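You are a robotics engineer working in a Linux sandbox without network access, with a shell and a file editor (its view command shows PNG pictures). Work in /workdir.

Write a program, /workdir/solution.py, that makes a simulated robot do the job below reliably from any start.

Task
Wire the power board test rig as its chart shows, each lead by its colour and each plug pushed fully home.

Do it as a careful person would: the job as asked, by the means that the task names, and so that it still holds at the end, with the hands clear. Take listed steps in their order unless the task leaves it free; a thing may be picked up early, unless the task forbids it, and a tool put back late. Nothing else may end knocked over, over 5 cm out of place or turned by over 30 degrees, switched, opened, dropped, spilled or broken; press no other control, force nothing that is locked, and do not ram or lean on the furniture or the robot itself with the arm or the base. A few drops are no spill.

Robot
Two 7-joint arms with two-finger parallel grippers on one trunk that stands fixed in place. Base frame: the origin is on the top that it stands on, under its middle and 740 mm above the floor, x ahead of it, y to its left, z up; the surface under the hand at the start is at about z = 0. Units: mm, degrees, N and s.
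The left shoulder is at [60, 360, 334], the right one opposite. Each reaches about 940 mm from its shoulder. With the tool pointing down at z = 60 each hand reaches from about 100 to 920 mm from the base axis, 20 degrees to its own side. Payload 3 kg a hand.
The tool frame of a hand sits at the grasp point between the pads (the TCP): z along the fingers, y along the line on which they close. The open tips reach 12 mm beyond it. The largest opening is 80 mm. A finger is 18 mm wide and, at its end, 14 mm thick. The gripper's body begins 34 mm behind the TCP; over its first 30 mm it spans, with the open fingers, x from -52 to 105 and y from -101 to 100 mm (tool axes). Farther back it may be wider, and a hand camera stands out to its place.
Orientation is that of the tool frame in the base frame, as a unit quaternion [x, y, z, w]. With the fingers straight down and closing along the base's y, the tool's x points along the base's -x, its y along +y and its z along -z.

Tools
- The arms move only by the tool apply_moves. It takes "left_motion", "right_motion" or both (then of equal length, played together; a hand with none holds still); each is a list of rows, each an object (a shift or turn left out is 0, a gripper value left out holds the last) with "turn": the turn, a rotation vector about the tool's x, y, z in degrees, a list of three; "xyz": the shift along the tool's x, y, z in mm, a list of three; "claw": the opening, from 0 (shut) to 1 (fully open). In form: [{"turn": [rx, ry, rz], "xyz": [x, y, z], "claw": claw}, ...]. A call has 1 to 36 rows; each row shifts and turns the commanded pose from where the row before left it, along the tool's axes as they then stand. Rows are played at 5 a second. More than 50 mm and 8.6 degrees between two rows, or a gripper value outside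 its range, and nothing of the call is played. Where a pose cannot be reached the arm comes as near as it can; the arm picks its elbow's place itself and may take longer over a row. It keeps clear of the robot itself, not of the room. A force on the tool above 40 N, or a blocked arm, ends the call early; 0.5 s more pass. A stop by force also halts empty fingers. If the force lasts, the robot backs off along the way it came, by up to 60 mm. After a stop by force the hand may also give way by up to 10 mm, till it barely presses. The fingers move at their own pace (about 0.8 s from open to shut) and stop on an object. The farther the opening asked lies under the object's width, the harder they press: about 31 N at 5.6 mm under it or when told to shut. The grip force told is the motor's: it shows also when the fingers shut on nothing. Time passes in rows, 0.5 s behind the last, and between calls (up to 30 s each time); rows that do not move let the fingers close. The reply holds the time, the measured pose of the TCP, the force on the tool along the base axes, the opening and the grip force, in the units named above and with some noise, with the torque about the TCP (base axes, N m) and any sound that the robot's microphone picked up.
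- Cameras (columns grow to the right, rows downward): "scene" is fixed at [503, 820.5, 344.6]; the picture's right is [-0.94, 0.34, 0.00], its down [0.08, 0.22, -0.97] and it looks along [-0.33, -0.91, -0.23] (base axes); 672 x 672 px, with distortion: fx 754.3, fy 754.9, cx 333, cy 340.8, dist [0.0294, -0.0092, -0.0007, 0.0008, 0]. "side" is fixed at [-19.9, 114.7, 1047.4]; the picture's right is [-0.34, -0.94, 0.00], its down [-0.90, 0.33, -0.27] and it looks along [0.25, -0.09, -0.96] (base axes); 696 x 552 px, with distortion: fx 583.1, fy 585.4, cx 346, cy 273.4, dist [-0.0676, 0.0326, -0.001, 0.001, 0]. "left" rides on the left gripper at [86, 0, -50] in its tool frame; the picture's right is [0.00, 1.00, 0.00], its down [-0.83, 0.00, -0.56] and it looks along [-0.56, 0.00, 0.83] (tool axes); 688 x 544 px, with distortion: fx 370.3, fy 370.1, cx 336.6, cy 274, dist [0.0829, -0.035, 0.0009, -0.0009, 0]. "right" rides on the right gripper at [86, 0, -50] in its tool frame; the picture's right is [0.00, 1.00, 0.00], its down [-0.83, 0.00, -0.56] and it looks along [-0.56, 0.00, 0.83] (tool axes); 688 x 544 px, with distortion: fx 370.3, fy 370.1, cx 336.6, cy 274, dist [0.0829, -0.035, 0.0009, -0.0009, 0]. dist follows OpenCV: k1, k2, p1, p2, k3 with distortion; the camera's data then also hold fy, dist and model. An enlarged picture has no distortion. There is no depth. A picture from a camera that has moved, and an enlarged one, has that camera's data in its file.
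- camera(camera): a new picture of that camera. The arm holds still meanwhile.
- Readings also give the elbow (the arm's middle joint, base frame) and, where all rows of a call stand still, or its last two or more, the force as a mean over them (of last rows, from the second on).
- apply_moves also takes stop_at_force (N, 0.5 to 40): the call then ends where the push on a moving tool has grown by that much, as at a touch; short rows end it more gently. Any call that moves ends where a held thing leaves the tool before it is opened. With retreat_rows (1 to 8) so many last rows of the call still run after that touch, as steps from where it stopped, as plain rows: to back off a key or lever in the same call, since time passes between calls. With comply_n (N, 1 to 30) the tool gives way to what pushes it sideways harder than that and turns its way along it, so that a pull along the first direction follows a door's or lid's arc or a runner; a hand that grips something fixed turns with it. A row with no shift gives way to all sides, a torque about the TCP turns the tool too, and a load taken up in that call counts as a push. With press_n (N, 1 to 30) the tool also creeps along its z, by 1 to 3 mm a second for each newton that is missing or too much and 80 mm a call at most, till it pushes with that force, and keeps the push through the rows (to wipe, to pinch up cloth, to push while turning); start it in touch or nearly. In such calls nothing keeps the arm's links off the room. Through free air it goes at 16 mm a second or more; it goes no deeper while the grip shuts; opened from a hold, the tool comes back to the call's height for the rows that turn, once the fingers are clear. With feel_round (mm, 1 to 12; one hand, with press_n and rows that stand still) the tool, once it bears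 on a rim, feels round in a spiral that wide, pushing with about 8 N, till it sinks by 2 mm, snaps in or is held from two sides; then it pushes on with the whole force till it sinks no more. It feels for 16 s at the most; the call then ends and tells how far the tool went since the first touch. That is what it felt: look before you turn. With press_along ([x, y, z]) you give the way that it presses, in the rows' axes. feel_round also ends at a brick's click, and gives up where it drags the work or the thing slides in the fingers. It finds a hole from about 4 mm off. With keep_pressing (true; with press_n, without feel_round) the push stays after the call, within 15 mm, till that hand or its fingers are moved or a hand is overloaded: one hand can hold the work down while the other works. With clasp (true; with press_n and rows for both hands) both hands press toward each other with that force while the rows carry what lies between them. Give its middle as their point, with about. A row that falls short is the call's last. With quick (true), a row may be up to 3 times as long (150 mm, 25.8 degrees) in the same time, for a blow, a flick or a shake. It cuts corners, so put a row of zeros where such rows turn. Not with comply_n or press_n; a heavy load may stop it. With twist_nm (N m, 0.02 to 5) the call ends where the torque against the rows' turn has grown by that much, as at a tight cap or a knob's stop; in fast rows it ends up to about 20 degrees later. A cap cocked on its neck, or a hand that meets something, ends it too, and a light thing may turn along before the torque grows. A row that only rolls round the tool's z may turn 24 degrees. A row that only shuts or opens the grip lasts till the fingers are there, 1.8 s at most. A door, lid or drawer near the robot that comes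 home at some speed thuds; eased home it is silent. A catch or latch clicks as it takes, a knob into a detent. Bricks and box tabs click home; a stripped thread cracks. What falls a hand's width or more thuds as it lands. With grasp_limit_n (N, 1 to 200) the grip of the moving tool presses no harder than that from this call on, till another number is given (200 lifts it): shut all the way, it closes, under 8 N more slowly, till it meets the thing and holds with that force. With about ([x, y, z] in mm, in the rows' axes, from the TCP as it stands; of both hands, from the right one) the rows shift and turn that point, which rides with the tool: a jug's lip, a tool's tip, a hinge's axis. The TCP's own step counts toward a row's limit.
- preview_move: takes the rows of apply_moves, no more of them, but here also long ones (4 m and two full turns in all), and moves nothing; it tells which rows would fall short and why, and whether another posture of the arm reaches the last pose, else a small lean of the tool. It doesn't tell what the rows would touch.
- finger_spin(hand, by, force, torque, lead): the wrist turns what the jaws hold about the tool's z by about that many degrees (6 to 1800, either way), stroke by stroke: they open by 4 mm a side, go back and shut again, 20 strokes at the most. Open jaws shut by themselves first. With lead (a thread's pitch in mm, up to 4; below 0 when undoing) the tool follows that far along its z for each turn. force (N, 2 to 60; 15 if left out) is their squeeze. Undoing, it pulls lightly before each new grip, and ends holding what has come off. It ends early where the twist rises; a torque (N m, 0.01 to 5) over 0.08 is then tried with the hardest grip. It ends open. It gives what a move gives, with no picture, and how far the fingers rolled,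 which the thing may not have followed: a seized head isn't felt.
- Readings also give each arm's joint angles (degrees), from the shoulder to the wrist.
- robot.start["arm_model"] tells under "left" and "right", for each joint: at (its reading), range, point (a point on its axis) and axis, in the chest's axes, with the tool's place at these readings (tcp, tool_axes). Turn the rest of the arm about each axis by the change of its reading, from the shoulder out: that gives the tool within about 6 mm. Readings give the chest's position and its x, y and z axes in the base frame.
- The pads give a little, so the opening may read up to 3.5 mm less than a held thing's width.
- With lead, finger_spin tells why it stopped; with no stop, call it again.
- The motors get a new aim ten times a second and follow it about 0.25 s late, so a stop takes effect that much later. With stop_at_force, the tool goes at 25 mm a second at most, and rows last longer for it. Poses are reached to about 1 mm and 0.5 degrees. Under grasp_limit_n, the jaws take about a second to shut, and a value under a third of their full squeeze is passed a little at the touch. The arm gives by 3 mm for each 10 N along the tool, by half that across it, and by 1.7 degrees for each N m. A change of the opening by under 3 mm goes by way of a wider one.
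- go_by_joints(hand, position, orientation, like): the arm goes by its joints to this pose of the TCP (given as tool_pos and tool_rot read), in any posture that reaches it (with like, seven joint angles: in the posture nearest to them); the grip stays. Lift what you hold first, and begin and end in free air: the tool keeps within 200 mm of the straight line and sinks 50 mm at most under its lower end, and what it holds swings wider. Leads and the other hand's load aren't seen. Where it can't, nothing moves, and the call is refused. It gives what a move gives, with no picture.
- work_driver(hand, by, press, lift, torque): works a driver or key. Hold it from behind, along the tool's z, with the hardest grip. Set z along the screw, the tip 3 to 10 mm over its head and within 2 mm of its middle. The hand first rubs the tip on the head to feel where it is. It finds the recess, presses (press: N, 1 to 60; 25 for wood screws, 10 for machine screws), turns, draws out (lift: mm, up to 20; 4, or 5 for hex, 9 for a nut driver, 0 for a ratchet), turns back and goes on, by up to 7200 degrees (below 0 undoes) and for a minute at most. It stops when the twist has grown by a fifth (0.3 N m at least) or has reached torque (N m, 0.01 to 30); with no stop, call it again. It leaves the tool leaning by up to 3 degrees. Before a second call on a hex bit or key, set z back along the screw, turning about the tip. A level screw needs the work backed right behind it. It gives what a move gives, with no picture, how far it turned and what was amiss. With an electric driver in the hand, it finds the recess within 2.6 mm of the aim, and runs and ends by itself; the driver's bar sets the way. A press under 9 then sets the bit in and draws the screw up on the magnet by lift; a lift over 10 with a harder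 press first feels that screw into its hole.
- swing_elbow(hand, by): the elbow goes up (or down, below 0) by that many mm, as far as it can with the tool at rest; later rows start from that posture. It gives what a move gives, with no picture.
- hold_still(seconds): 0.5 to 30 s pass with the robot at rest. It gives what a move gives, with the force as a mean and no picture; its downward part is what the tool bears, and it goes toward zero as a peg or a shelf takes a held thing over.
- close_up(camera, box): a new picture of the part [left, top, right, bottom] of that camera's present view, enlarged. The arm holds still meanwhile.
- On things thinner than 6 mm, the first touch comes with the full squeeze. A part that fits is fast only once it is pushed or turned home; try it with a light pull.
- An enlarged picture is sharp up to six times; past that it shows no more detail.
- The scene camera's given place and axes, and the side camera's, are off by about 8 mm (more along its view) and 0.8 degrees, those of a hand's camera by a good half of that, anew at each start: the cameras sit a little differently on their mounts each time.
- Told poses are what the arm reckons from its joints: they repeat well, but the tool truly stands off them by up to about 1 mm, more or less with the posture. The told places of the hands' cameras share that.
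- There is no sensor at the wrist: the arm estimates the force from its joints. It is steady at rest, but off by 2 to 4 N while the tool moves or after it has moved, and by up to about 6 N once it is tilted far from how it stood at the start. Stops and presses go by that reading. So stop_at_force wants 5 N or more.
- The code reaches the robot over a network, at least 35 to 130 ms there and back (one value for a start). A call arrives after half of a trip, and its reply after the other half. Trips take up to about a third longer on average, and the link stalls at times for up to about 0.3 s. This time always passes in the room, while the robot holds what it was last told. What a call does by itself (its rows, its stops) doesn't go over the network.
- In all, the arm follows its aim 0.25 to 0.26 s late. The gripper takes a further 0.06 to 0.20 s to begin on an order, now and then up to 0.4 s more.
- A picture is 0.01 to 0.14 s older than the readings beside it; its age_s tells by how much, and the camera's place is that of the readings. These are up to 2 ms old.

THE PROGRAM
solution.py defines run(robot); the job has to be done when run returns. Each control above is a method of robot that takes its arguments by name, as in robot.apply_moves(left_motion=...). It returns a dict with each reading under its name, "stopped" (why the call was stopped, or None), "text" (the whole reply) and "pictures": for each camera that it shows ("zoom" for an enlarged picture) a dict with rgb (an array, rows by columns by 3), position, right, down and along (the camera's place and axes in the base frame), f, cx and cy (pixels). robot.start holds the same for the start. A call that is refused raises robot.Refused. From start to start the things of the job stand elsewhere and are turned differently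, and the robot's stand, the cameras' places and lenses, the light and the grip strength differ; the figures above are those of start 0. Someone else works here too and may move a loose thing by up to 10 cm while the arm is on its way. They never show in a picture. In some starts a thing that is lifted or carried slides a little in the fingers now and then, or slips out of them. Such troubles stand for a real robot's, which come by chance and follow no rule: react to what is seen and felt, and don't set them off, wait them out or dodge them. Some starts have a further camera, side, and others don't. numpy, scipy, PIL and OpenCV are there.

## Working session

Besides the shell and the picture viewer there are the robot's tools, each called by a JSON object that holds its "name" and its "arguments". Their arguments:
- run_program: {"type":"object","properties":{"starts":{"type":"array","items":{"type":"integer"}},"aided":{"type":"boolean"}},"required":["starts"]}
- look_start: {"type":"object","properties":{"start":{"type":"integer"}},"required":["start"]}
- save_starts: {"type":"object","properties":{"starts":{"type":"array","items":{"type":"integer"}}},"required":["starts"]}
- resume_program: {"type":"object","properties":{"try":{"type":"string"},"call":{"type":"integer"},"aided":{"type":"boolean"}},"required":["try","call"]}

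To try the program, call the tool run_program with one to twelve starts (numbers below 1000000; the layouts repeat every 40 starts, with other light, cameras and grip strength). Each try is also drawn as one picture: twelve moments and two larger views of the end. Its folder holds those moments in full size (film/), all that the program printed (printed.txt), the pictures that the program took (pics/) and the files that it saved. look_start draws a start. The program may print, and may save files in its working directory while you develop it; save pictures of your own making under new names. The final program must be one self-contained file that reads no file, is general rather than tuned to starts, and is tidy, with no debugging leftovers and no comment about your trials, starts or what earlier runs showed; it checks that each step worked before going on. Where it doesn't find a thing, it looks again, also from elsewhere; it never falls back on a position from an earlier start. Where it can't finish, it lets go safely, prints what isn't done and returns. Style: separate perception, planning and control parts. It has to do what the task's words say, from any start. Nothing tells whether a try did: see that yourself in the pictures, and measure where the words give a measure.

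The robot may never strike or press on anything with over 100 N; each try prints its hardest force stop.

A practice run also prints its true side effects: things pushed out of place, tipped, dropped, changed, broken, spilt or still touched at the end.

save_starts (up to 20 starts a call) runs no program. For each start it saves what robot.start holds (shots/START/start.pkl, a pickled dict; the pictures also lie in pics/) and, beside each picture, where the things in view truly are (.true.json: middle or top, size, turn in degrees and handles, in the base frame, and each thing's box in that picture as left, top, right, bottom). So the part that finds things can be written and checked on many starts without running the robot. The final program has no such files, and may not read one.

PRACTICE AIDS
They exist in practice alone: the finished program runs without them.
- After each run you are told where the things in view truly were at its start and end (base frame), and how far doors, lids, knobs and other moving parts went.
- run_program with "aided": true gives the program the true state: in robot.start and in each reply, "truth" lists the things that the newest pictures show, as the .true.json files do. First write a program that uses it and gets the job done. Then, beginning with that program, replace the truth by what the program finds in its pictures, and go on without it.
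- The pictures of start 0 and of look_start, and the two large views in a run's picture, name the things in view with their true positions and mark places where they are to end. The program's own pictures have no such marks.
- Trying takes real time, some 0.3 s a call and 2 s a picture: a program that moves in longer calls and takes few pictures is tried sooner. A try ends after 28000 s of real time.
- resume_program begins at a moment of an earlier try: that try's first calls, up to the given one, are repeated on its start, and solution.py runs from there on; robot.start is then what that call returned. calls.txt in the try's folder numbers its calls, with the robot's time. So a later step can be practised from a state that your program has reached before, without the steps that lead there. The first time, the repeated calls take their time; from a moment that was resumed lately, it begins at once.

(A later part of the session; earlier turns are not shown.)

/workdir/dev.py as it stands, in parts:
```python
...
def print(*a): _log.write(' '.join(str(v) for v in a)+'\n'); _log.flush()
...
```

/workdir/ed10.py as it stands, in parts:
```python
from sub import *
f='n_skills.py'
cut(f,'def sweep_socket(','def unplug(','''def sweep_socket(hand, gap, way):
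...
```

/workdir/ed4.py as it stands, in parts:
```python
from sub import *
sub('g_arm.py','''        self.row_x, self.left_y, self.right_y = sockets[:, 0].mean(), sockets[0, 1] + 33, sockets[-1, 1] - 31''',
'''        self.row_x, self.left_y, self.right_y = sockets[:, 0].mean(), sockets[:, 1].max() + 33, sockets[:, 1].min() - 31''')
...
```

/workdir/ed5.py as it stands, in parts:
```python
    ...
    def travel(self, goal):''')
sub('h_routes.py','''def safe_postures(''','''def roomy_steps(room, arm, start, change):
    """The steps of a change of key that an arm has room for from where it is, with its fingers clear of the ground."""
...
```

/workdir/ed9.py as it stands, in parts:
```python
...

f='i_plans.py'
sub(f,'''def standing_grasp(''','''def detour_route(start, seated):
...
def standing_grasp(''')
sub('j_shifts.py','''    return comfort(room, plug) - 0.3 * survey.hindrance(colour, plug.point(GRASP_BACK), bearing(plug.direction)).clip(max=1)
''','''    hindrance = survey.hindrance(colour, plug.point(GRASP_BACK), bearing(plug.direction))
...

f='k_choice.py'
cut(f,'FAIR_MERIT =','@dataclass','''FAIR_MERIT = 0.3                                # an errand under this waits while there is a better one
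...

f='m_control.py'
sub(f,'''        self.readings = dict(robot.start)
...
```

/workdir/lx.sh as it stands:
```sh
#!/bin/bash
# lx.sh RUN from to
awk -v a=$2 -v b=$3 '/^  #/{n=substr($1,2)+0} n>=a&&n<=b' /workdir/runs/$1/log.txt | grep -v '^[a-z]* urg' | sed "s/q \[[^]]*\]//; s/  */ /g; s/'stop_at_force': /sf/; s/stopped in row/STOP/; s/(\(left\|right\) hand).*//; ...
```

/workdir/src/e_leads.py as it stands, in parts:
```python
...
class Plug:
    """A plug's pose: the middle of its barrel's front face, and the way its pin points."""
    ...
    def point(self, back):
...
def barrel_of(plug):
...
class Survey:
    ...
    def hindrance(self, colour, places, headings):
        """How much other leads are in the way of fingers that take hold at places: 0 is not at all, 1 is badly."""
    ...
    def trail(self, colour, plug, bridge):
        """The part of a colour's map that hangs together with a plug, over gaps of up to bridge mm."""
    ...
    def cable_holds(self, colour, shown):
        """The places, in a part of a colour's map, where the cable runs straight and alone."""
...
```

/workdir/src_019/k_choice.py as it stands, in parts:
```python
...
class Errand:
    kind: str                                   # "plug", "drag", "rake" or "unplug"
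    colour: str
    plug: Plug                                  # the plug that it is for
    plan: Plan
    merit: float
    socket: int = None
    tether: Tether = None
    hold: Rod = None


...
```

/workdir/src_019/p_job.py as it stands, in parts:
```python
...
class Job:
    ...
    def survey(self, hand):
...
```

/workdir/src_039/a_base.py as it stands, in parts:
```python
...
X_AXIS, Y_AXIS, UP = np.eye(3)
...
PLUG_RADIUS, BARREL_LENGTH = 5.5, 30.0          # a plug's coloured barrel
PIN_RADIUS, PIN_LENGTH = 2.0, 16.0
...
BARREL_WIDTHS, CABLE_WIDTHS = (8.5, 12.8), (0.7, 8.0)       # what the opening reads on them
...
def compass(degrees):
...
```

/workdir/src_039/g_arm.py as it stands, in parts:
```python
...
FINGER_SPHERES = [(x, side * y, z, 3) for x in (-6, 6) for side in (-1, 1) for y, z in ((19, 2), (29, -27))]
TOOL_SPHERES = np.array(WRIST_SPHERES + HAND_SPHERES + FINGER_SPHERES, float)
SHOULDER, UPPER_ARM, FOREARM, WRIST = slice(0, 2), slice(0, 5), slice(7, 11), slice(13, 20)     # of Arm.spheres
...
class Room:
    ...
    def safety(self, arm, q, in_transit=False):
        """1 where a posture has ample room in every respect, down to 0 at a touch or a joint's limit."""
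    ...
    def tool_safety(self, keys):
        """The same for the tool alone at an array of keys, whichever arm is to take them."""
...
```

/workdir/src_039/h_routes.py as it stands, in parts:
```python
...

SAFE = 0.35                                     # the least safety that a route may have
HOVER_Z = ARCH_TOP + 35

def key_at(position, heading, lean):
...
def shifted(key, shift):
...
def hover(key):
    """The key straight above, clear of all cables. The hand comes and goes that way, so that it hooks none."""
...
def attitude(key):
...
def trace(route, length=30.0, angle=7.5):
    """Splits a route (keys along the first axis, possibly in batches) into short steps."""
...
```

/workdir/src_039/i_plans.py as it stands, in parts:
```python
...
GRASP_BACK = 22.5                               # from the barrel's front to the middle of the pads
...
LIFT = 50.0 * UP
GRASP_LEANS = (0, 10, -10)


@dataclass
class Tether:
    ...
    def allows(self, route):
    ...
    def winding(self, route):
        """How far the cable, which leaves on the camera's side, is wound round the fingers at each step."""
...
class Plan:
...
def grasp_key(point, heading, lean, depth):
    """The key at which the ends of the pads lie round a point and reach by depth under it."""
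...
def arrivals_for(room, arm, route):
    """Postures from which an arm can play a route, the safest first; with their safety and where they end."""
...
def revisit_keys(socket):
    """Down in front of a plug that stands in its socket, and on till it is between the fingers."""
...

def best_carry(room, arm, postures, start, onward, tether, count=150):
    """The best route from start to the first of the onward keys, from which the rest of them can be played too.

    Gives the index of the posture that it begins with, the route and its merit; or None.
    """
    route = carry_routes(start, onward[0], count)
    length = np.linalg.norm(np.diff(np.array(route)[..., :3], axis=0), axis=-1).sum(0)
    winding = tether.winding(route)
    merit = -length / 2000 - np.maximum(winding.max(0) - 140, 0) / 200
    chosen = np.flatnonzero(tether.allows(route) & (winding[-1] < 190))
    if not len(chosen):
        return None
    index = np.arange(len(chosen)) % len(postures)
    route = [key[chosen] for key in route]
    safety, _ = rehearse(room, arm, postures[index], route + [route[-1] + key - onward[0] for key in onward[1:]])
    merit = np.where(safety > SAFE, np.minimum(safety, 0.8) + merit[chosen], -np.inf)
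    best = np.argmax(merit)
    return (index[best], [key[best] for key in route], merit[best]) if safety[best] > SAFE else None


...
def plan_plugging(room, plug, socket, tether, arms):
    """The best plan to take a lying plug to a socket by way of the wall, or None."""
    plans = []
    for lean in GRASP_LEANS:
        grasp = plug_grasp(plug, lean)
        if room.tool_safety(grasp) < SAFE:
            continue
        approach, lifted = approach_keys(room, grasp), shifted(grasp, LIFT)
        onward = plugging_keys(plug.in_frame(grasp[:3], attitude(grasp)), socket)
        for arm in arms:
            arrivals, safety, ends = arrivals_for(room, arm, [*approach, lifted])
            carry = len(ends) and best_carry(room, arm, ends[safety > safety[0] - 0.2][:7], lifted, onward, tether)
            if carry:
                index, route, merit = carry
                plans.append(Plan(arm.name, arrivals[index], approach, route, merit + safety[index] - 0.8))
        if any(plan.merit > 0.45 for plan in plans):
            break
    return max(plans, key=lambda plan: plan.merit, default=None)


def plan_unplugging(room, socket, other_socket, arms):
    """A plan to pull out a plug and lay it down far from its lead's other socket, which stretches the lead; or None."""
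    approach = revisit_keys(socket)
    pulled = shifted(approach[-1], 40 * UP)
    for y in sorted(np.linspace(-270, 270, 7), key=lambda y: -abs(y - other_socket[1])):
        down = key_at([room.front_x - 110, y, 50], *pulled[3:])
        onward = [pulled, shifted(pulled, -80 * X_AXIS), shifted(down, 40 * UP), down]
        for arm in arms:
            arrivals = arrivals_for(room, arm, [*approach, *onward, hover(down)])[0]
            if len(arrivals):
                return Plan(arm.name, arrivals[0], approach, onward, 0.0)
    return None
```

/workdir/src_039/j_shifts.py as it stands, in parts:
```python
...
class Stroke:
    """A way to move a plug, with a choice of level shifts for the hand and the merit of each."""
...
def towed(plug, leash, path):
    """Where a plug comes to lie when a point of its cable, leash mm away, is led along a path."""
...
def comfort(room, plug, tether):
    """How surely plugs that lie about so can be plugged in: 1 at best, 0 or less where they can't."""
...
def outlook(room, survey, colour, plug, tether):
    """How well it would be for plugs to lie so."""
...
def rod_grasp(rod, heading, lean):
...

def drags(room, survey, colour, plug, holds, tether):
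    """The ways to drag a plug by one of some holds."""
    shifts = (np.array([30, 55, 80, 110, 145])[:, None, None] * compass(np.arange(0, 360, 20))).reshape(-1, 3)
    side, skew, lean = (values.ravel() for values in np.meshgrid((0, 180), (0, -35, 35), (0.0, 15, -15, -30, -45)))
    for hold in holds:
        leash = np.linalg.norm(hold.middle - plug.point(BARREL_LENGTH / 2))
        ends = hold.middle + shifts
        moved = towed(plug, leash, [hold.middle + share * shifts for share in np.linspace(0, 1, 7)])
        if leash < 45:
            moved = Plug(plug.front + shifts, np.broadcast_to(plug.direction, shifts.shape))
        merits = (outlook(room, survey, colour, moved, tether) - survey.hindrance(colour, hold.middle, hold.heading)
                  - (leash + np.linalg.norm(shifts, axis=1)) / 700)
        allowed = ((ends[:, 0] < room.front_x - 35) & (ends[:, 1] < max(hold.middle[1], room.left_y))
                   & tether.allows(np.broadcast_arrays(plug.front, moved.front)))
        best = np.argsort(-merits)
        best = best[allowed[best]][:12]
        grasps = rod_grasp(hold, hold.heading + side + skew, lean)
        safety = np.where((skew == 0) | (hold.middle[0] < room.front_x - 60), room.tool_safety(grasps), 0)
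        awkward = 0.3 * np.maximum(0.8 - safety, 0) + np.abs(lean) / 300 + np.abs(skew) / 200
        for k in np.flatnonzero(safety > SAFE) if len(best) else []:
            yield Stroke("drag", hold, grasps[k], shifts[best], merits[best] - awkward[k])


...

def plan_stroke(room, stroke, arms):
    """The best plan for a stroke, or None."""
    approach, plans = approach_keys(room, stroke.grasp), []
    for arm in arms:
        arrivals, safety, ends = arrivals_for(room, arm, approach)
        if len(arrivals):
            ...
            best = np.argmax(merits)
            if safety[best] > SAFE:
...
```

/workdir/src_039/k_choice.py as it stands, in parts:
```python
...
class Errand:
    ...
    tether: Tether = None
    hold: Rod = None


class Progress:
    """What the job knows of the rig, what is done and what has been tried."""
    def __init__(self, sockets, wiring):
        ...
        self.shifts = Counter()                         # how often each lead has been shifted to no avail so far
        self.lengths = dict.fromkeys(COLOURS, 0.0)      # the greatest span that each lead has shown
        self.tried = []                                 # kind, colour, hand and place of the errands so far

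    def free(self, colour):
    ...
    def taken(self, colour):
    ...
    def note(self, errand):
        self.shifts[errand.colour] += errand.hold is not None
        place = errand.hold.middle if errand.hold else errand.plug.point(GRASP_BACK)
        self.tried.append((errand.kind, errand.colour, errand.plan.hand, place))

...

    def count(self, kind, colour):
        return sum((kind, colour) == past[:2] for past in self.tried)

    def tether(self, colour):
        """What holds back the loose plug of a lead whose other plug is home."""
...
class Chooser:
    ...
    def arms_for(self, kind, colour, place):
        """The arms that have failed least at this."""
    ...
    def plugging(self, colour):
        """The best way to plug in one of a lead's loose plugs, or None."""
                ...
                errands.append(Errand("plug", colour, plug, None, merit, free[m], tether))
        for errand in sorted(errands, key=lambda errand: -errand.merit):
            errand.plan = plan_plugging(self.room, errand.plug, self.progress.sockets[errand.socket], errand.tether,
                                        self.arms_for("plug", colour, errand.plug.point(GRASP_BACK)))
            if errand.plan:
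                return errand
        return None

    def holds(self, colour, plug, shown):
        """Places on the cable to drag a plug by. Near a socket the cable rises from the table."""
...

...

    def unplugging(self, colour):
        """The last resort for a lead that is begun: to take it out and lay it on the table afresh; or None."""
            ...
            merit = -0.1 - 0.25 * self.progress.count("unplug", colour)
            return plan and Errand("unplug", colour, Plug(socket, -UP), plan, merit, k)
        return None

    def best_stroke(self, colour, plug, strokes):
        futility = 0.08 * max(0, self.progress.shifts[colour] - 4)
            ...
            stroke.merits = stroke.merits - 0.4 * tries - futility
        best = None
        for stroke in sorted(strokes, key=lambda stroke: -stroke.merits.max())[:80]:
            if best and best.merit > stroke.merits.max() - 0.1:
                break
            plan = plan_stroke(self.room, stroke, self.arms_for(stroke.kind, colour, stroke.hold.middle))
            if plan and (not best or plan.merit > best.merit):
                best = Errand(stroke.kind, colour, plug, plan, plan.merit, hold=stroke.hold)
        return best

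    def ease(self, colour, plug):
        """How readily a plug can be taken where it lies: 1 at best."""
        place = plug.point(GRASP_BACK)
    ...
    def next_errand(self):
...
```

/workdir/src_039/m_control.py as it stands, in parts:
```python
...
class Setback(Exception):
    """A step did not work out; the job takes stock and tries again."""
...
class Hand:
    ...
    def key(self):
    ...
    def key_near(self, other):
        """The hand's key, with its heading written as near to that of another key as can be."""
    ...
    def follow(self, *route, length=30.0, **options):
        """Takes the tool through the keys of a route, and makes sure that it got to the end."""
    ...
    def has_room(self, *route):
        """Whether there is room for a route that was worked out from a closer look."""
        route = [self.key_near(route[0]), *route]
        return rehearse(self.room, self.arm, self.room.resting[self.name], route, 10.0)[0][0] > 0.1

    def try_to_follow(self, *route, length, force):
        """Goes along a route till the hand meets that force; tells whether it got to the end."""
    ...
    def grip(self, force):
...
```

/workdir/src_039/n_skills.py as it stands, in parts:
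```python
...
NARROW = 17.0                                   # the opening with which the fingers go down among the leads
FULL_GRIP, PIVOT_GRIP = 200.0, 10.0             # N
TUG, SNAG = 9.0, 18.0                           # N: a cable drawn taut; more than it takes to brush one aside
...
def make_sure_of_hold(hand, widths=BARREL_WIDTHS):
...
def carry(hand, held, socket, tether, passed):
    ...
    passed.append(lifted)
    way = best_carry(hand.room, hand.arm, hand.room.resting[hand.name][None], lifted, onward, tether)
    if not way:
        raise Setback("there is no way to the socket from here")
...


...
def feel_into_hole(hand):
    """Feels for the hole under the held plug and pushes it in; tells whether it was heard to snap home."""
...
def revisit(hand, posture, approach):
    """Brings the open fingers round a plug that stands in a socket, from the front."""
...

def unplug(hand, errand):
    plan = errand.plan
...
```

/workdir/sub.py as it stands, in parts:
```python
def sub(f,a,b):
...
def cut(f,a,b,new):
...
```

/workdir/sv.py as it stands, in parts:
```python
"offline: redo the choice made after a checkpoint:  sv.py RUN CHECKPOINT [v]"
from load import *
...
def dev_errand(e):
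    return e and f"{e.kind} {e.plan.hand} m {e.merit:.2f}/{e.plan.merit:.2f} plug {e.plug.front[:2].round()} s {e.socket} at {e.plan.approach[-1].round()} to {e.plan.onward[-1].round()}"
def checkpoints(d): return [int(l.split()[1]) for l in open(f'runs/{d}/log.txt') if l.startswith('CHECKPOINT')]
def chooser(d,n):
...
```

View /workdir/v/a.png

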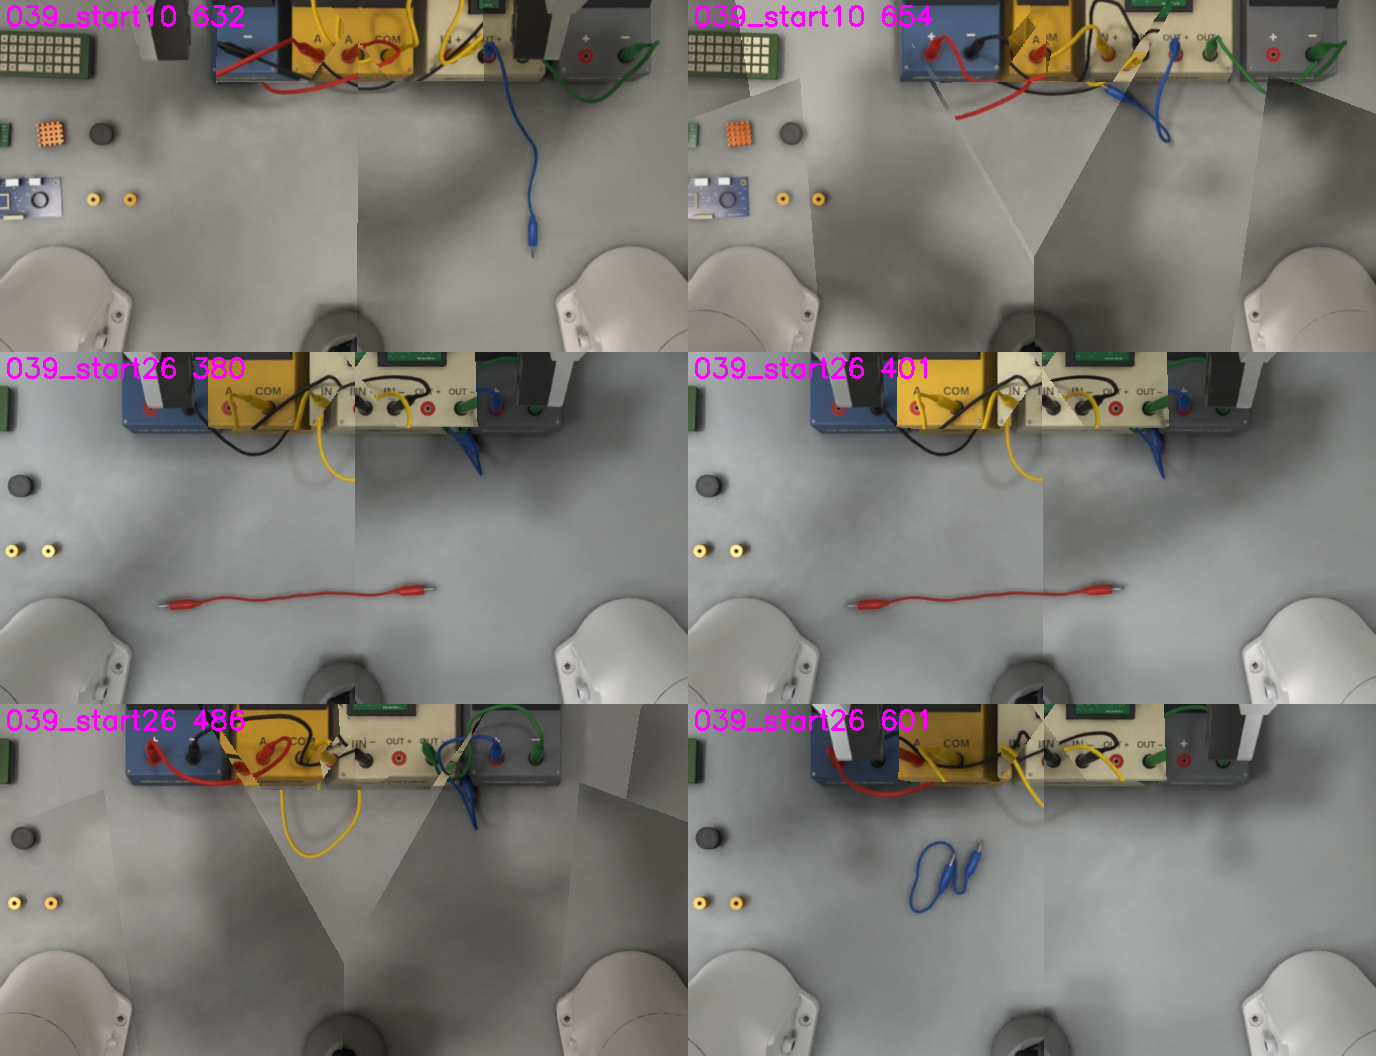

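```bash
cd /workdir; cat sub.py; cat load.py; cat > ed1.py <<'E'
from sub import *
sub('i_plans.py','''def best_carry(room, arm, postures, start, onward, tether, count=150):
''','''def brushing(room, route):
    """How far the hand sweeps along the row of sockets where cables stand up from it; they would catch it."""
    steps = np.array([route[0], *trace(route)])
    axes = attitude(steps.reshape(-1, 5)).reshape(*steps.shape[:-1], 3, 3)
    x, y, _ = np.moveaxis(steps[..., :3, None] + axes @ HAND_CORNERS.T, -2, 0)
    among = (x > room.row_x - 25) & np.any([np.abs(y - socket[1]) < 40 for socket in room.plugged], 0)
    return (np.abs(np.diff(y, axis=0)) * among[1:]).sum(0).max(-1)


def best_carry(room, arm, postures, start, onward, tether, count=150, least=SAFE):
''')
sub('i_plans.py','''    merit = -length / 2000 - np.maximum(winding.max(0) - 140, 0) / 200
''','''    merit = -length / 2000 - np.maximum(winding.max(0) - 140, 0) / 200 - brushing(room, route) / 250
''')
sub('i_plans.py','''    merit = np.where(safety > SAFE, np.minimum(safety, 0.8) + merit[chosen], -np.inf)
    best = np.argmax(merit)
    return (index[best], [key[best] for key in route], merit[best]) if safety[best] > SAFE else None
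''','''    merit = np.where(safety > least, np.minimum(safety, 0.8) + merit[chosen] - (safety < SAFE), -np.inf)
    best = np.argmax(merit)
    return (index[best], [key[best] for key in route], merit[best]) if safety[best] > least else None
''')
sub('g_arm.py','''TOOL_SPHERES = np.array(''','''HAND_CORNERS = np.array([(0, -100, -50), (0, 100, -50), (-52, 0, -60), (105, 0, -66)], float)
TOOL_SPHERES = np.array(''')
sub('h_routes.py','''SAFE = 0.35                                     # the least safety that a route may have
''','''SAFE, PASSABLE = 0.35, 0.1                      # the least safety of a route: as planned, and after a closer look
''')
sub('m_control.py','''route, 10.0)[0][0] > 0.1''','''route, 10.0)[0][0] > PASSABLE''')
sub('n_skills.py','''    way = best_carry(hand.room, hand.arm, hand.room.resting[hand.name][None], lifted, onward, tether)
''','''    way = best_carry(hand.room, hand.arm, hand.room.resting[hand.name][None], lifted, onward, tether, 500, PASSABLE)
''')
E
python3 ed1.py; cat > t27.py <<'E'
from sv import *
import time
np.set_printoptions(precision=0,suppress=True,linewidth=200)
for d,n in (('039_start4',118),('039_start10',119),('039_start10',173)):
    n=max(c for c in checkpoints(d) if c<=n+3); ch,s=chooser(d,n); t=time.time(); e=ch.next_errand(); print(d,n,dev_errand(e),'%.1f s'%(time.time()-t))
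    print(np.array(e.plan.onward), brushing(ch.room,[k[None] for k in e.plan.onward]))
E
python3 t27.py
```

```text
def sub(f,a,b):
    s=open('/workdir/src/'+f).read(); assert s.count(a)==1,(f,s.count(a),a); open('/workdir/src/'+f,'w').write(s.replace(a,b))
def cut(f,a,b,new):
    "replace from a up to (not including) b; b None = to the end"
    s=open('/workdir/src/'+f).read(); i=s.index(a); j=len(s) if b is None else s.index(b,i+1); open('/workdir/src/'+f,'w').write(s[:i]+new+s[j:])
import glob,pickle,time,sys
for f in sorted(glob.glob('/workdir/src/[a-z]_*.py')): exec(compile(open(f).read(),f,'exec'))
np.set_printoptions(precision=2, suppress=True, linewidth=190)
def load_arms(s=0):
    st=pickle.load(open(f'/workdir/shots/{s}/start.pkl','rb'))
    return {h:Arm(h,st) for h in HANDS}
SY=np.array([232.3,188.2,110,65.8,-5.3,-43.4,-81.4,-119.5,-190.5,-234.6])
def mksock(x,dy): return np.c_[np.full(10,x),SY+dy,np.full(10,42.3)]
def why(room,arm,q,in_transit=False):
    q=np.atleast_2d(q); c,r=arm.spheres(q); wanted=np.full(len(r),30.0); wanted[HAND]=20 if in_transit else 6
    nm=['up']*5+['elb']*2+['fore']*6+['wr']*7+['body']*27+['box']*4+['cam']*2+['fing']*8
    T={}
    f=((room.furniture_distance(c,in_transit)-r)/wanted)[0]; T['furn:'+nm[f.argmin()]]=f.min()
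    g=((trunk_distance(c)-r)[0]-6)/24; T['trunk:'+nm[g.argmin()]]=g.min()
    for o in room.arms.values():
        g=((o.base_distance(c)-r)[0]-6)/24
        if o is arm: g[:FOREARM.start]=9
        T[('own' if o is arm else 'other')+'base:'+nm[g.argmin()]]=g.min()
        if o is not arm:
            oc,orr=o.spheres(room.resting[o.name]); g=(sphere_gaps(c,r,oc[0],orr)[0]-16)/24; T['otherarm:'+nm[g.argmin()]]=g.min()
    T['self']=(room.robot_gaps(arm,c,r).min()-6)/24+1e-6
    m=np.minimum(q-arm.limits[:,0],arm.limits[:,1]-q)[0]/10; T['j%d'%(m.argmin()+1)]=m.min()
    k=min(T,key=T.get); return '%s %.2f'%(k,T[k])
def why_key(room,arm,key,in_transit=False):
    q=arm.postures(key[:3],attitude(key))
    if not len(q): return 'noIK'
    return why(room,arm,q[room.safety(arm,q,in_transit).argmax()],in_transit)
def parked_room():
    arms=load_arms(); room=Room(arms)
    for h in HANDS:
        k=key_at([490,330*HANDS[h],540],180,0); room.resting[h]=arms[h].solve(arms[h].reference,k[:3],attitude(k),steps=20)[0][0]
    return room
def walk(room,arm,q,route):
    q=np.atleast_2d(q)
    for n,(a,b) in enumerate(zip(route[:-1],route[1:])):
        for key in trace([a,b],35,9):
            q,e=arm.solve(q,key[:3],attitude(key),steps=3)
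            if room.safety(arm,q)[0]<SAFE or e[0]>1.6: return f'leg {n}/{len(route)-1} key {key.round()} q {q[0].round()} {why(room,arm,q)} e {e[0]:.1f}'
    return 'ok'
039_start4 118 plug left m 0.88/0.54 plug [241.  67.] s 7 at [ 237.   45.   13. -100.    0.] to [ 238. -169.   71. -180.  -10.] 0.6 s
[[ 237.   45.   63. -100.    0.]
 [ 213.   29.   77. -153.   -8.]
 [ 213. -135.   96. -170.   -6.]
 [ 238. -169.   71. -180.  -10.]] [0.]
039_start10 119 plug right m 0.73/-0.05 plug [265. -22.] s 7 at [265. -43.  15. -90. -10.] to [ 290. -219.   72. -180.  -20.] 1.6 s
[[ 265.  -43.   65.  -90.  -10.]
 [ 265.  -96.   67. -117.  -13.]
 [ 265. -166.   70. -153.  -17.]
 [ 290. -219.   72. -180.  -20.]] [98.]
039_start10 171 plug right m 0.75/0.15 plug [262.  47.] s 7 at [266.  27.  15. -80. -10.] to [ 290. -219.   72. -180.  -20.] 1.9 s
[[ 266.   27.   65.  -80.  -10.]
 [ 262.    3.   81.  -96.  -12.]
 [ 265.  -73.   84. -158.  -20.]
 [ 290. -219.   72. -180.  -20.]] [69.]
```

```bash
cd /workdir; cat > ed2.py <<'E'
from sub import *
sub('k_choice.py','''        for errand in sorted(errands, key=lambda errand: -errand.merit):
            errand.plan = plan_plugging(self.room, errand.plug, self.progress.sockets[errand.socket], errand.tether,
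                                        self.arms_for("plug", colour, errand.plug.point(GRASP_BACK)))
            if errand.plan:
                return errand
        return None
''','''        best = None
        for errand in sorted(errands, key=lambda errand: -errand.merit):
            if best and best.merit > errand.merit:
                break
            errand.plan = plan_plugging(self.room, errand.plug, self.progress.sockets[errand.socket], errand.tether,
                                        self.arms_for("plug", colour, errand.plug.point(GRASP_BACK)))
            if errand.plan:
                errand.merit -= 0.7 * np.clip(GOOD_PLAN - errand.plan.merit, 0, 0.5)
                best = errand if not best or errand.merit > best.merit else best
        return best
''')
sub('i_plans.py','''        if any(plan.merit > 0.45 for plan in plans):''','''        if any(plan.merit > GOOD_PLAN for plan in plans):''')
sub('i_plans.py','''GRASP_LEANS = (0, 10, -10)
''','''GRASP_LEANS = (0, 10, -10)
GOOD_PLAN = 0.45                                # the merit of a plan that wants for nothing
''')
E
python3 ed2.py; cat > t28.py <<'E'
"redo all choices of some runs; show those that differ"
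from sv import *
import time
np.set_printoptions(precision=0,suppress=True,linewidth=200)
for d in sys.argv[1:]:
    L=open(f'runs/{d}/log.txt').read().split('\n'); cp=None; same=0
    for l in L:
        if l.startswith('CHECKPOINT'): cp=int(l.split()[1])
        if l.startswith('DO'):
            ch,s=chooser(d,cp); t=time.time(); e=ch.next_errand()
            new=re.sub(r' +',' ',f'{e.colour} {dev_errand(e)}' if e else 'None'); old=re.sub(r' +',' ',l.split(' ',2)[2])
            sig=lambda s:re.sub(r' m [-0-9./]+','',s).split(' at ')[0]
            if sig(new)!=sig(old):
                c=lambda s:s.replace('. ',' ').replace('.]',']').replace('[ ','[').replace(' s None','')[:(60 if ' plug ' in s[:14] else 105)]
                print(d,cp,'\n   old',c(old),'\n   new',c(new),flush=True)
            else: same+=1
    print(d,'same',same,flush=True)
E
(python3 t28.py 039_start{4,5,9,10,13,19} > o1.txt &  python3 t28.py 039_start{20,22,23,24,25,26} > o2.txt; wait); cat o1.txt o2.txt
```

```text
039_start4 308 
   old green plug right m 0.50/0.35 plug [174 167] s 7 at [167 147  
   new green drag right m 0.37/0.37 plug [208 -133] at [202 -118 14 -70 -15] to [217 -92 20 -70 -15]
039_start4 524 
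   old red plug left m 0.39/0.34 plug [82 -143] s 2 at [90 -123 15  
   new red drag left m 0.35/0.35 plug [82 -143] at [87 -130 12 70 0] to [162 -157 18 70 0]
039_start4 same 20
039_start5 60 
   old black plug right m 0.97/0.14 plug [230 249] s 1 at [230 225  
   new black plug left m 0.94/0.71 plug [236 -180] s 5 at [236 -158
039_start5 531 
   old yellow plug right m 0.95/0.38 plug [196 242] s 3 at [203 222 
   new yellow drag right m 0.79/0.79 plug [196 242] at [201 228 12 290 0] to [173 181 18 290 0]
039_start5 same 12
039_start9 same 15
039_start10 119 
   old green plug right m 0.73/0.26 plug [265 -22] s 7 at [265 -43  
   new green drag left m 0.62/0.62 plug [254 -345] at [254 -258 12 260 0] to [294 -188 18 260 0]
039_start10 777 
   old blue rake right m 0.37/0.37 plug [275 -59] at [293 -73 13 180 0] to [242 -73 13 180 0] 
   new blue rake left m 0.39/0.39 plug [275 -59] at [293 -73 13 180 0] to [242 -73 13 180 0]
039_start10 same 21
039_start13 same 15
039_start19 635 
   old red drag left m 0.82/0.82 plug [169 55] at [173 68 12 -110 0] to [196 87 18 -110 0] 
   new red drag right m 0.83/0.83 plug [169 55] at [173 68 12 -110 0] to [196 87 18 -110 0]
039_start19 same 30
039_start20 336 
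   old red plug right m 0.89/0.59 plug [100 212] s 0 at [104 189 15 
   new red drag right m 0.82/0.82 plug [100 212] at [112 154 12 280 0] to [174 102 18 280 0]
039_start20 389 
   old red drag left m 1.00/1.00 plug [195 61] at [204 72 12 -130 0] to [227 52 18 -130 0] 
   new red drag right m 1.00/1.00 plug [195 61] at [204 72 12 -130 0] to [227 52 18 -130 0]
039_start20 same 22
039_start22 426 
   old yellow plug left m 0.55/0.34 plug [112 -133] s 4 at [123 -11 
   new yellow drag left m 0.55/0.55 plug [112 -133] at [145 -76 14 95 -15] to [230 -146 20 95 -15]
039_start22 same 11
039_start23 same 12
039_start24 711 
   old red plug right m 0.93/0.10 plug [154 273] s 0 at [170 254 15 
   new red drag right m 0.79/0.79 plug [154 273] at [211 216 12 310 0] to [239 169 18 310 0]
039_start24 same 20
039_start25 350 
   old green drag left m 0.78/0.78 plug [222 -305] at [241 -241 12 70 0] to [293 -222 18 70 0] 
   new green plug left m 0.73/0.16 plug [222 -305] s 9 at [231 -283
039_start25 same 13
039_start26 566 
   old blue plug left m 0.71/0.38 plug [237 95] s 6 at [217 102 15  
   new blue plug right m 0.64/0.35 plug [237 95] s 6 at [217 102 15
039_start26 same 16
```

```bash
cd /workdir; cat > t29.py <<'E'
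from sv import *
np.set_printoptions(precision=0,suppress=True,linewidth=200)
for a in sys.argv[1:]:
    d,n,c=a.split(':'); ch,s=chooser(d,int(n)); e=ch.plugging(c); print(a,dev_errand(e))
    if e: print('   brush',brushing(ch.room,[k[None] for k in e.plan.onward]))
    for p in ch.loose[c]: print('   ease %.2f'%ch.ease(c,p),p.front)
E
python3 t29.py 039_start5:531:yellow 039_start20:336:red 039_start24:711:red 039_start5:60:black 039_start25:350:green 039_start22:426:yellow 039_start4:308:green; ./lx.sh 039_start5 545 560;  ./lx.sh 039_start24 728 742
```

```text
039_start5:531:yellow None
   ease 0.20 [196. 242.   6.]
039_start20:336:red plug left m 0.24/0.33 plug [ 141. -107.] s 2 at [138. -87.  15. 100. -10.] to [290. 110.  72. 180. -20.]
   brush [0.]
   ease -0.16 [100. 212.   6.]
   ease 0.15 [ 141. -107.    6.]
039_start24:711:red None
   ease 0.02 [154. 273.   6.]
039_start5:60:black plug left m 0.94/0.71 plug [ 236. -180.] s 5 at [ 236. -158.   13.   90.    0.] to [237.   7.  71. 180. -10.]
   brush [0.]
   ease 0.69 [230. 249.   6.]
   ease 1.00 [ 236. -180.    6.]
039_start25:350:green plug left m 0.73/0.16 plug [ 222. -305.] s 9 at [ 231. -283.   15.   70.   10.] to [ 290. -235.   79.  180.  -10.]
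   brush [53.]
   ease 0.36 [ 222. -305.    6.]
039_start22:426:yellow plug left m 0.46/0.31 plug [ 112. -133.] s 4 at [ 123. -115.   15.   60.  -10.] to [289.  -4.  72. 180. -20.]
   brush [2.]
   ease 0.95 [218. 165.   6.]
   ease -0.24 [ 112. -133.    6.]
039_start4:308:green plug right m 0.31/0.19 plug [174. 167.] s 7 at [ 167.  147.   15. -110.  -10.] to [ 240. -169.   72. -180.  -20.]
   brush [0.]
   ease 0.79 [174. 167.   6.]
   ease 0.41 [ 208. -133.    6.]
 #545 hold_ r 0 [203.2, 221.9, 99.4] F [0.1, -0.1, -0.4] w 17.4
 #546 camera right
fit [196.7 239.9 5.5] [-32.8 94.5 0. ] 0.76 (array([-1. , -0.7, -0.5]), -0.8, 90)
 #547 r 10 {sf14} [203.2, 220.6, 32.0] F [0.1, -1.4, 0.0] w 17.4
 #548 r 6 {sf14} [203.5, 219.9, 14.8] F [1.2, -1.3, -0.5] w 17.4
 #549 r 2 {'grasp_limit_n': 200.0} [203.5, 219.9, 14.9] F [0.9, -1.2, -0.8] w 10.6
 #550 r 6 {sf18.0} [203.4, 219.5, 64.7] F [1.5, -1.0, -1.3] w 10.6
 #551 r 12 {sf18.0} [213.0, 168.7, 77.3] F [1.8, -2.4, -0.9] w 10.6
 #552 r 4 {sf18.0} [211.4, 145.9, 100.1] F [0.3, -1.2, -2.5] w 10.6
 #553 r 5 {sf18.0} [238.4, 114.8, 73.1] F [1.0, -0.3, -0.2] w 10.6
 #554 r 4 {sf18.0} [237.1, 115.2, 36.7] F [0.5, -3.3, 0.4] w 10.6
 #555 r 18 {sf5} [251.4, 114.9, 36.1] F [1.4, -1.9, -1.6] w 10.6 STOP 13 
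slid -1.2
 #556 r 2 {'grasp_limit_n': 10.0} [251.4, 115.0, 36.0] F [1.9, -1.6, -2.3] w 11.1
 #557 r 34 {sf18.0} [290.1, 115.4, 83.8] F [-1.0, -0.7, -2.4] w 10.8
 #558 r 2 {'grasp_limit_n': 200.0} [290.8, 115.4, 83.6] F [-1.3, -1.4, -1.7] w 10.4
 #559 r 10 {sf13} [313.7, 114.9, 97.5] F [-0.2, -0.8, -1.3] w 10.4
 #560 r 3 {'press_n': 20, 'feel_round': 6} [313.7, 115.6, 74.4] F [1.5, -3.0, 0.2] w 10.5 snap STOP 3 
insert [ 0.1 0.5 -3.8] ok
 #728 r 7 {sf14} [172.3, 250.3, 14.6] F [2.5, -1.7, 1.2] w 17.4
 #729 r 2 {'grasp_limit_n': 200.0} [173.1, 250.6, 14.5] F [1.9, -0.8, 0.1] w 10.8
 #730 r 5 {sf18.0} [172.5, 250.8, 64.3] F [1.5, -0.6, -1.3] w 10.8
 #731 r 11 {sf18.0} [263.1, 221.6, 114.3] F [1.6, -1.0, -1.1] w 10.8
 #732 r 18 {sf18.0} [263.3, 290.0, 90.7] F [2.2, -2.6, -0.9] w 10.8
 #733 r 3 {sf18.0} [287.7, 281.3, 79.0] F [0.6, -0.7, -0.8] w 10.8
 #734 r 4 {sf18.0} [288.5, 281.6, 44.4] F [1.6, -0.5, -0.4] w 10.8
 #735 r 18 {sf5} [302.0, 282.2, 44.5] F [0.6, -1.9, -1.6] w 10.8 STOP 13 
slid -1.3
 #736 r 2 {'grasp_limit_n': 10.0} [301.8, 282.1, 44.3] F [1.2, -1.1, -0.2] w 11.2
 #737 r 29 {sf18.0} [340.7, 281.8, 81.9] F [-0.5, -1.5, -1.2] w 11.2
 #738 r 2 {'grasp_limit_n': 200.0} [340.7, 281.8, 81.8] F [0.6, -1.5, 0.1] w 10.5
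 #739 r 10 {sf13} [363.6, 281.3, 95.5] F [2.3, 0.0, -0.1] w 10.5
 #740 r 3 {'press_n': 20, 'feel_round': 6} [363.5, 282.1, 77.9] F [0.6, -2.4, 1.5] w 10.5 STOP 3 
insert [-0. 0.5 1.4] ok
 #741 r 1 [363.6, 282.0, 77.8] F [1.8, -1.8, -0.1] w 16.7
 #742 r 3 {sf18.0} [357.4, 282.0, 70.6] F [3.0, -1.6, -1.0] w 16.7
```

```bash
cd /workdir; sed 's#/workdir/src/#/workdir/src_039/#' load.py > /tmp/load.py; cp sv.py /tmp/sv.py; grep -v brush t29.py > /tmp/t29.py; python3 /tmp/t29.py 039_start5:531:yellow 039_start20:336:red 039_start24:711:red 039_start25:350:green
```

```text
039_start5:531:yellow None
   ease 0.20 [196. 242.   6.]
039_start20:336:red plug left m 0.33/0.35 plug [ 141. -107.] s 2 at [138. -87.  15. 100. -10.] to [290. 110.  72. 180. -20.]
   ease -0.16 [100. 212.   6.]
   ease 0.15 [ 141. -107.    6.]
039_start24:711:red None
   ease 0.02 [154. 273.   6.]
039_start25:350:green plug left m 0.93/0.35 plug [ 222. -305.] s 9 at [ 231. -283.   15.   70.   10.] to [ 290. -235.   79.  180.  -10.]
   ease 0.36 [ 222. -305.    6.]
```

```bash
cd /workdir; cat > ed3.py <<'E'
from sub import *
cut('i_plans.py','def plan_unplugging(',None,'''def exit_routes(pulled, down):
    """The routes from above a socket to above the table: straight out, over the cables in front, and under them."""
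    before, out, above = shifted(pulled, -35 * X_AXIS), shifted(pulled, -80 * X_AXIS), shifted(down, 40 * UP)
    ducked = [shifted(key, -55 * UP) for key in (before, out)]
    return [[out, above], [before, hover(before), hover(down), above], [before, *ducked, shifted(down, 5 * UP)]]


def plan_unplugging(room, socket, other_socket, arms):
    """A plan to pull out a plug and lay it down far from its lead's other socket, which stretches the lead; or None."""
    approach = revisit_keys(socket)
    pulled = shifted(approach[-1], 40 * UP)
    for y in sorted(np.linspace(-270, 270, 7), key=lambda y: -abs(y - other_socket[1])):
        down = key_at([room.front_x - 110, y, 50], *pulled[3:])
        route = [*approach, pulled, *exit_routes(pulled, down)[0], down, hover(down)]
        for arm in arms:
            arrivals = arrivals_for(room, arm, route)[0]
            if len(arrivals):
                return Plan(arm.name, arrivals[0], approach, [pulled, down], 0.0)
    return None
''')
cut('n_skills.py','def unplug(',None,'''def venture(hand, route):
    """Tries a route, and comes back the same way if the hand is caught; tells whether it got to the end."""
    passed = [hand.key_near(route[0])]
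    for key in route:
        if not hand.try_to_follow(key, length=10, force=SNAG):
            hand.try_to_follow(*passed[::-1], length=10, force=SNAG)
            return False
        passed.append(key)
    return True


def unplug(hand, errand):
    """Pulls out a plug and sets it down on the table; where no way is free, puts it back in its socket."""
    plan, (pulled, down) = errand.plan, errand.plan.onward
    revisit(hand, plan.posture, plan.approach)
    hand.grip(FULL_GRIP)
    make_sure_of_hold(hand, (BARREL_WIDTHS[0], NARROW))
    hand.follow(pulled, length=4)
    if not any(hand.has_room(*route) and venture(hand, route) for route in exit_routes(pulled, down)):
        hand.follow(pulled, shifted(plan.grasp, (PIN_LENGTH + 3) * UP), length=6, stop_at_force=SNAG)
        feel_into_hole(hand)
        raise Setback("the plug cannot be brought out from among the cables")
    hand.try_to_follow(down, length=5, force=6)
''')
cut('j_shifts.py','def drags(','def plan_stroke(','''def moved_by(plug, hold, shifts):
    """Where a plug comes to lie when a hold of its lead is moved by each of some shifts."""
    leash = np.linalg.norm(hold.middle - plug.point(BARREL_LENGTH / 2))
    if leash < 45:
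        return Plug(plug.front + shifts, np.broadcast_to(plug.direction, shifts.shape))
    return towed(plug, leash, [hold.middle + share * shifts for share in np.linspace(0, 1, 7)])


def drags(room, survey, colour, plug, holds, tether):
    """The ways to drag a plug by one of some holds."""
    shifts = (np.array([30, 55, 80, 110, 145])[:, None, None] * compass(np.arange(0, 360, 20))).reshape(-1, 3)
    side, skew, lean = (values.ravel() for values in np.meshgrid((0, 180), (0, -35, 35), (0.0, 15, -15, -30, -45)))
    for hold in holds:
        ends, moved = hold.middle + shifts, moved_by(plug, hold, shifts)
        merits = (outlook(room, survey, colour, moved, tether) - survey.hindrance(colour, hold.middle, hold.heading)
                  - (np.linalg.norm(hold.middle - plug.point(BARREL_LENGTH / 2)) + np.linalg.norm(shifts, axis=1)) / 700)
        allowed = ((ends[:, 0] < room.front_x - 35) & (ends[:, 1] < max(hold.middle[1], room.left_y))
                   & tether.allows(np.broadcast_arrays(plug.front, moved.front)))
        best = np.argsort(-merits)
        best = best[allowed[best]][:12]
        grasps = rod_grasp(hold, hold.heading + side + skew, lean)
        safety = np.where((skew == 0) | (hold.middle[0] < room.front_x - 60), room.tool_safety(grasps), 0)
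        awkward = 0.3 * np.maximum(0.8 - safety, 0) + np.abs(lean) / 300 + np.abs(skew) / 200
        for k in np.flatnonzero(safety > SAFE) if len(best) else []:
            yield Stroke("drag", hold, grasps[k], shifts[best], merits[best] - awkward[k])


def rake_key(room, rod, lean):
    """The key at which shut fingers come down between a rod and the instruments, or on it if the gap is too small."""
    behind = rod.middle[0] + rod.radius + 12 + 15 * abs(compass(rod.heading)[0])
    return grasp_key(np.array([min(behind, room.front_x - 11.5), rod.middle[1], 1.2]), 180.0, lean, 0.0)


def rakes(room, survey, colour, plug, holds, tether):
    """The ways to rake a plug out by one of the holds that lie along the instruments. What they meet is swept along."""
    shifts = -np.arange(15.0, 125, 10)[:, None] * X_AXIS
    at_stake = 0.4 + 0.5 * max(comfort(room, plug, tether), 0)
    for hold in holds:
        if abs(compass(hold.heading)[0]) > 0.8 or hold.middle[0] < room.front_x - 120:
            continue
        by_cable = hold.radius < PLUG_RADIUS
        moved = moved_by(plug if by_cable else Plug(plug.front, np.sign(plug.direction[1]) * Y_AXIS), hold, shifts)
        swept = np.maximum.accumulate(survey.hindrance(colour, hold.middle + shifts, np.full(len(shifts), 90)))
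        merits = comfort(room, moved, tether) - at_stake * swept.clip(max=1) + shifts[:, 0] / 400 - 0.25 * by_cable
        for lean in (0.0, 10.0, 20.0):
            grasp = rake_key(room, hold, lean)
            slack = (hold.middle[0] + hold.radius + 9 - grasp[0]) * X_AXIS
            if room.tool_safety(grasp) > SAFE:
                yield Stroke("rake", hold, grasp, shifts + slack,
                             merits - 0.3 * survey.hindrance(colour, grasp[:3], 180.0) - lean / 300)


''')
cut('k_choice.py','    def holds(self','    def unplugging(','''    def rising(self, colour, hold):
        """How near a hold is to where its cable rises from the table to a socket: 0 is far from it, 1 too near."""
        distances = np.linalg.norm(self.progress.sockets[self.progress.taken(colour)] - hold.middle, axis=1)
        return np.max((140 - distances) / 55, initial=0) * (hold.radius < PLUG_RADIUS)

    def holds(self, colour, plug, shown):
        """Places on the cable to move a plug by."""
        return [hold for hold in self.survey.cable_holds(colour, shown)
                if 45 < np.linalg.norm(hold.middle - plug.front) < 240 and self.rising(colour, hold) < 1]

    def shifting(self, colour, plug):
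        """The best way to bring a plug out into the open, or None."""
        holds = self.holds(colour, plug, self.survey.trail(colour, plug, 16))
        return self.best_stroke(colour, plug, [barrel_of(plug), *holds])

    def fetching(self, colour):
        """The best way to bring out a plug that is not in view and may lie on an instrument, or None."""
        shown = self.survey.maps[colour] > 0.45
        if not shown.any():
            return None
        socket = min(self.progress.sockets[self.progress.free(colour)],
                     key=lambda socket: np.linalg.norm(self.survey.grid[shown] - socket, axis=1).min())
        plug = Plug(np.append(socket[:2] + (20, 0), PLUG_RADIUS), X_AXIS)
        errand = self.best_stroke(colour, plug, self.holds(colour, plug, shown))
        return errand and replace(errand, merit=0.2 - 0.25 * self.progress.fetches[colour], fetches=True)

''')
cut('k_choice.py','    def best_stroke(','        best = None\n        for stroke','''    def best_stroke(self, colour, plug, holds):
        strokes = [stroke for ways in (drags, rakes)
                   for stroke in ways(self.room, self.survey, colour, plug, holds, self.progress.tether(colour))]
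        futility = 0.08 * max(0, self.progress.shifts[colour] - 4)
        for stroke in strokes:
            tries = self.progress.tries(stroke.kind, colour, stroke.hold.middle)
            stroke.merits = stroke.merits - 0.4 * tries - 0.4 * self.rising(colour, stroke.hold) - futility
''')
E
python3 ed3.py; grep -n 'fetch\|\.count(' src/*.py
```

```text
src/k_choice.py:12:    kind: str                                   # "plug", "drag", "rake", "fetch" or "unplug"
src/k_choice.py:161:    def fetching(self, colour):
src/k_choice.py:170:        return errand and replace(errand, merit=0.2 - 0.25 * self.progress.fetches[colour], fetches=True)
src/k_choice.py:177:            merit = -0.1 - 0.25 * self.progress.count("unplug", colour)
src/k_choice.py:222:        errands += [self.fetching(colour) for colour in self.loose if not self.all_in_view(colour)]
src/p_job.py:140:        skill = {"plug": plug_in, "unplug": unplug, "rake": rake, "drag": drag, "fetch": drag}[errand.kind]
src/p_job.py:171:        if not errand or errand.kind in ("fetch", "unplug"):
```

```bash
cd /workdir; cat > ed4.py <<'E'
from sub import *
sub('k_choice.py','''# "plug", "drag", "rake", "fetch" or "unplug"''','''# "plug", "drag", "rake" or "unplug"''')
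sub('k_choice.py','''    hold: Rod = None

''','''    hold: Rod = None
    blind: bool = False                         # whether the plug is out of view

''')
sub('k_choice.py','''merit=0.2 - 0.25 * self.progress.fetches[colour], fetches=True)''','''merit=0.2 - 0.25 * self.progress.rescues[colour], blind=True)''')
sub('k_choice.py','''-0.1 - 0.25 * self.progress.count("unplug", colour)''','''-0.1 - 0.25 * self.progress.rescues[colour]''')
sub('k_choice.py','''    def count(self, kind, colour):
        return sum((kind, colour) == past[:2] for past in self.tried)

''','')
sub('k_choice.py','''        self.lengths = dict''','''        self.rescues = Counter()                        # how often each lead has had a rescue
        self.lengths = dict''')
sub('k_choice.py','''        self.shifts[errand.colour] += errand.hold is not None
''','''        self.shifts[errand.colour] += errand.hold is not None
        self.rescues[errand.colour] += errand.is_rescue
''')
sub('k_choice.py','''    blind: bool = False                         # whether the plug is out of view
''','''    is_rescue: bool = False                     # whether it unplugs a lead or pulls at one whose plug is not in view
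''')
sub('k_choice.py','''blind=True)''','''is_rescue=True)''')
sub('k_choice.py','''Errand("unplug", colour, Plug(socket, -UP), plan, merit, k)''','''Errand("unplug", colour, Plug(socket, -UP), plan, merit, k, is_rescue=True)''')
sub('p_job.py',''', "drag": drag, "fetch": drag}''',''', "drag": drag}''')
sub('p_job.py','''errand.kind in ("fetch", "unplug")''','''errand.is_rescue''')
E
python3 ed4.py; ./mk.sh e2.py; (python3 t28.py 039_start{4,5,9,10,13,19} > o1b.txt &  python3 t28.py 039_start{20,22,23,24,25,26} > o2b.txt; wait); cat o1.txt o2.txt > /tmp/a; cat o1b.txt o2b.txt > /tmp/b; diff /tmp/a /tmp/b
```

```text
0a1,3
> 039_start4 241 
>    old green rake left m 0.35/0.35 plug [246 68] at [264 55 13 180 0] to [241 55 13 180 0] 
>    new yellow rake left m 0.43/0.43 plug [172 -170] at [224 -81 13 180 0] to [199 -81 13 180 0]
3c6,12
<    new green drag right m 0.37/0.37 plug [208 -133] at [202 -118 14 -70 -15] to [217 -92 20 -70 -15]
---
>    new yellow drag right m 0.43/0.43 plug [174 -167] at [212 -60 12 230 0] to [198 -34 18 230 0]
> 039_start4 351 
>    old yellow drag left m 0.39/0.39 plug [160 -178] at [169 -167 12 50 0] to [209 -98 18 50 0] 
>    new yellow rake left m 0.62/0.62 plug [160 -178] at [250 -96 15 180 10] to [222 -96 15 180 10]
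> 039_start4 370 
>    old blue plug right m 0.90/0.67 plug [160 129] s 6 at [156 108 1 
>    new yellow rake left m 0.49/0.49 plug [160 -178] at [261 -76 16 180 20] to [241 -76 16 180 20]
7c16,19
< 039_start4 same 20
---
> 039_start4 835 
>    old green rake right m -0.83/-0.83 plug [258 9] at [270 -5 16 180 20] to [247 -5 16 180 20] 
>    new green rake left m 0.20/-0.01 plug [328 -169] at [278 -110 13 180 0] to [175 -110 13 180 0]
> 039_start4 same 16
23a36,41
> 039_start19 370 
>    old red drag left m 0.63/0.63 plug [55 -167] at [61 -122 12 270 0] to [171 -122 18 270 0] 
>    new green drag left m 0.64/0.64 plug [188 -244] at [194 -175 12 80 0] to [245 -156 18 80 0]
> 039_start19 413 
>    old green rake left m 0.67/0.67 plug [170 -167] at [197 -153 13 180 0] to [174 -153 13 180 0] 
>    new green drag left m 0.53/0.53 plug [170 -167] at [188 -125 12 60 0] to [210 -144 18 60 0]
27c45,48
< 039_start19 same 30
---
> 039_start19 same 28
> 039_start20 254 
>    old yellow plug left m 0.92/0.71 plug [174 -168] s 4 at [181 -14 
>    new black rake left m 0.48/0.48 plug [309 -198] at [319 -149 16 180 20] to [254 -149 16 180 20]
34c55,61
< 039_start20 same 22
---
> 039_start20 477 
>    old black drag right m 0.73/0.73 plug [279 234] at [290 176 12 100 0] to [248 141 18 100 0] 
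>    new black rake left m 0.52/0.52 plug [310 -199] at [323 -152 15 180 10] to [255 -152 15 180 10]
> 039_start20 507 
>    old black plug right m 0.16/0.78 plug [246 205] s 1 at [250 183  
>    new black rake left m 0.37/0.37 plug [307 -212] at [325 -144 15 180 10] to [221 -144 15 180 10]
> 039_start20 same 19
```

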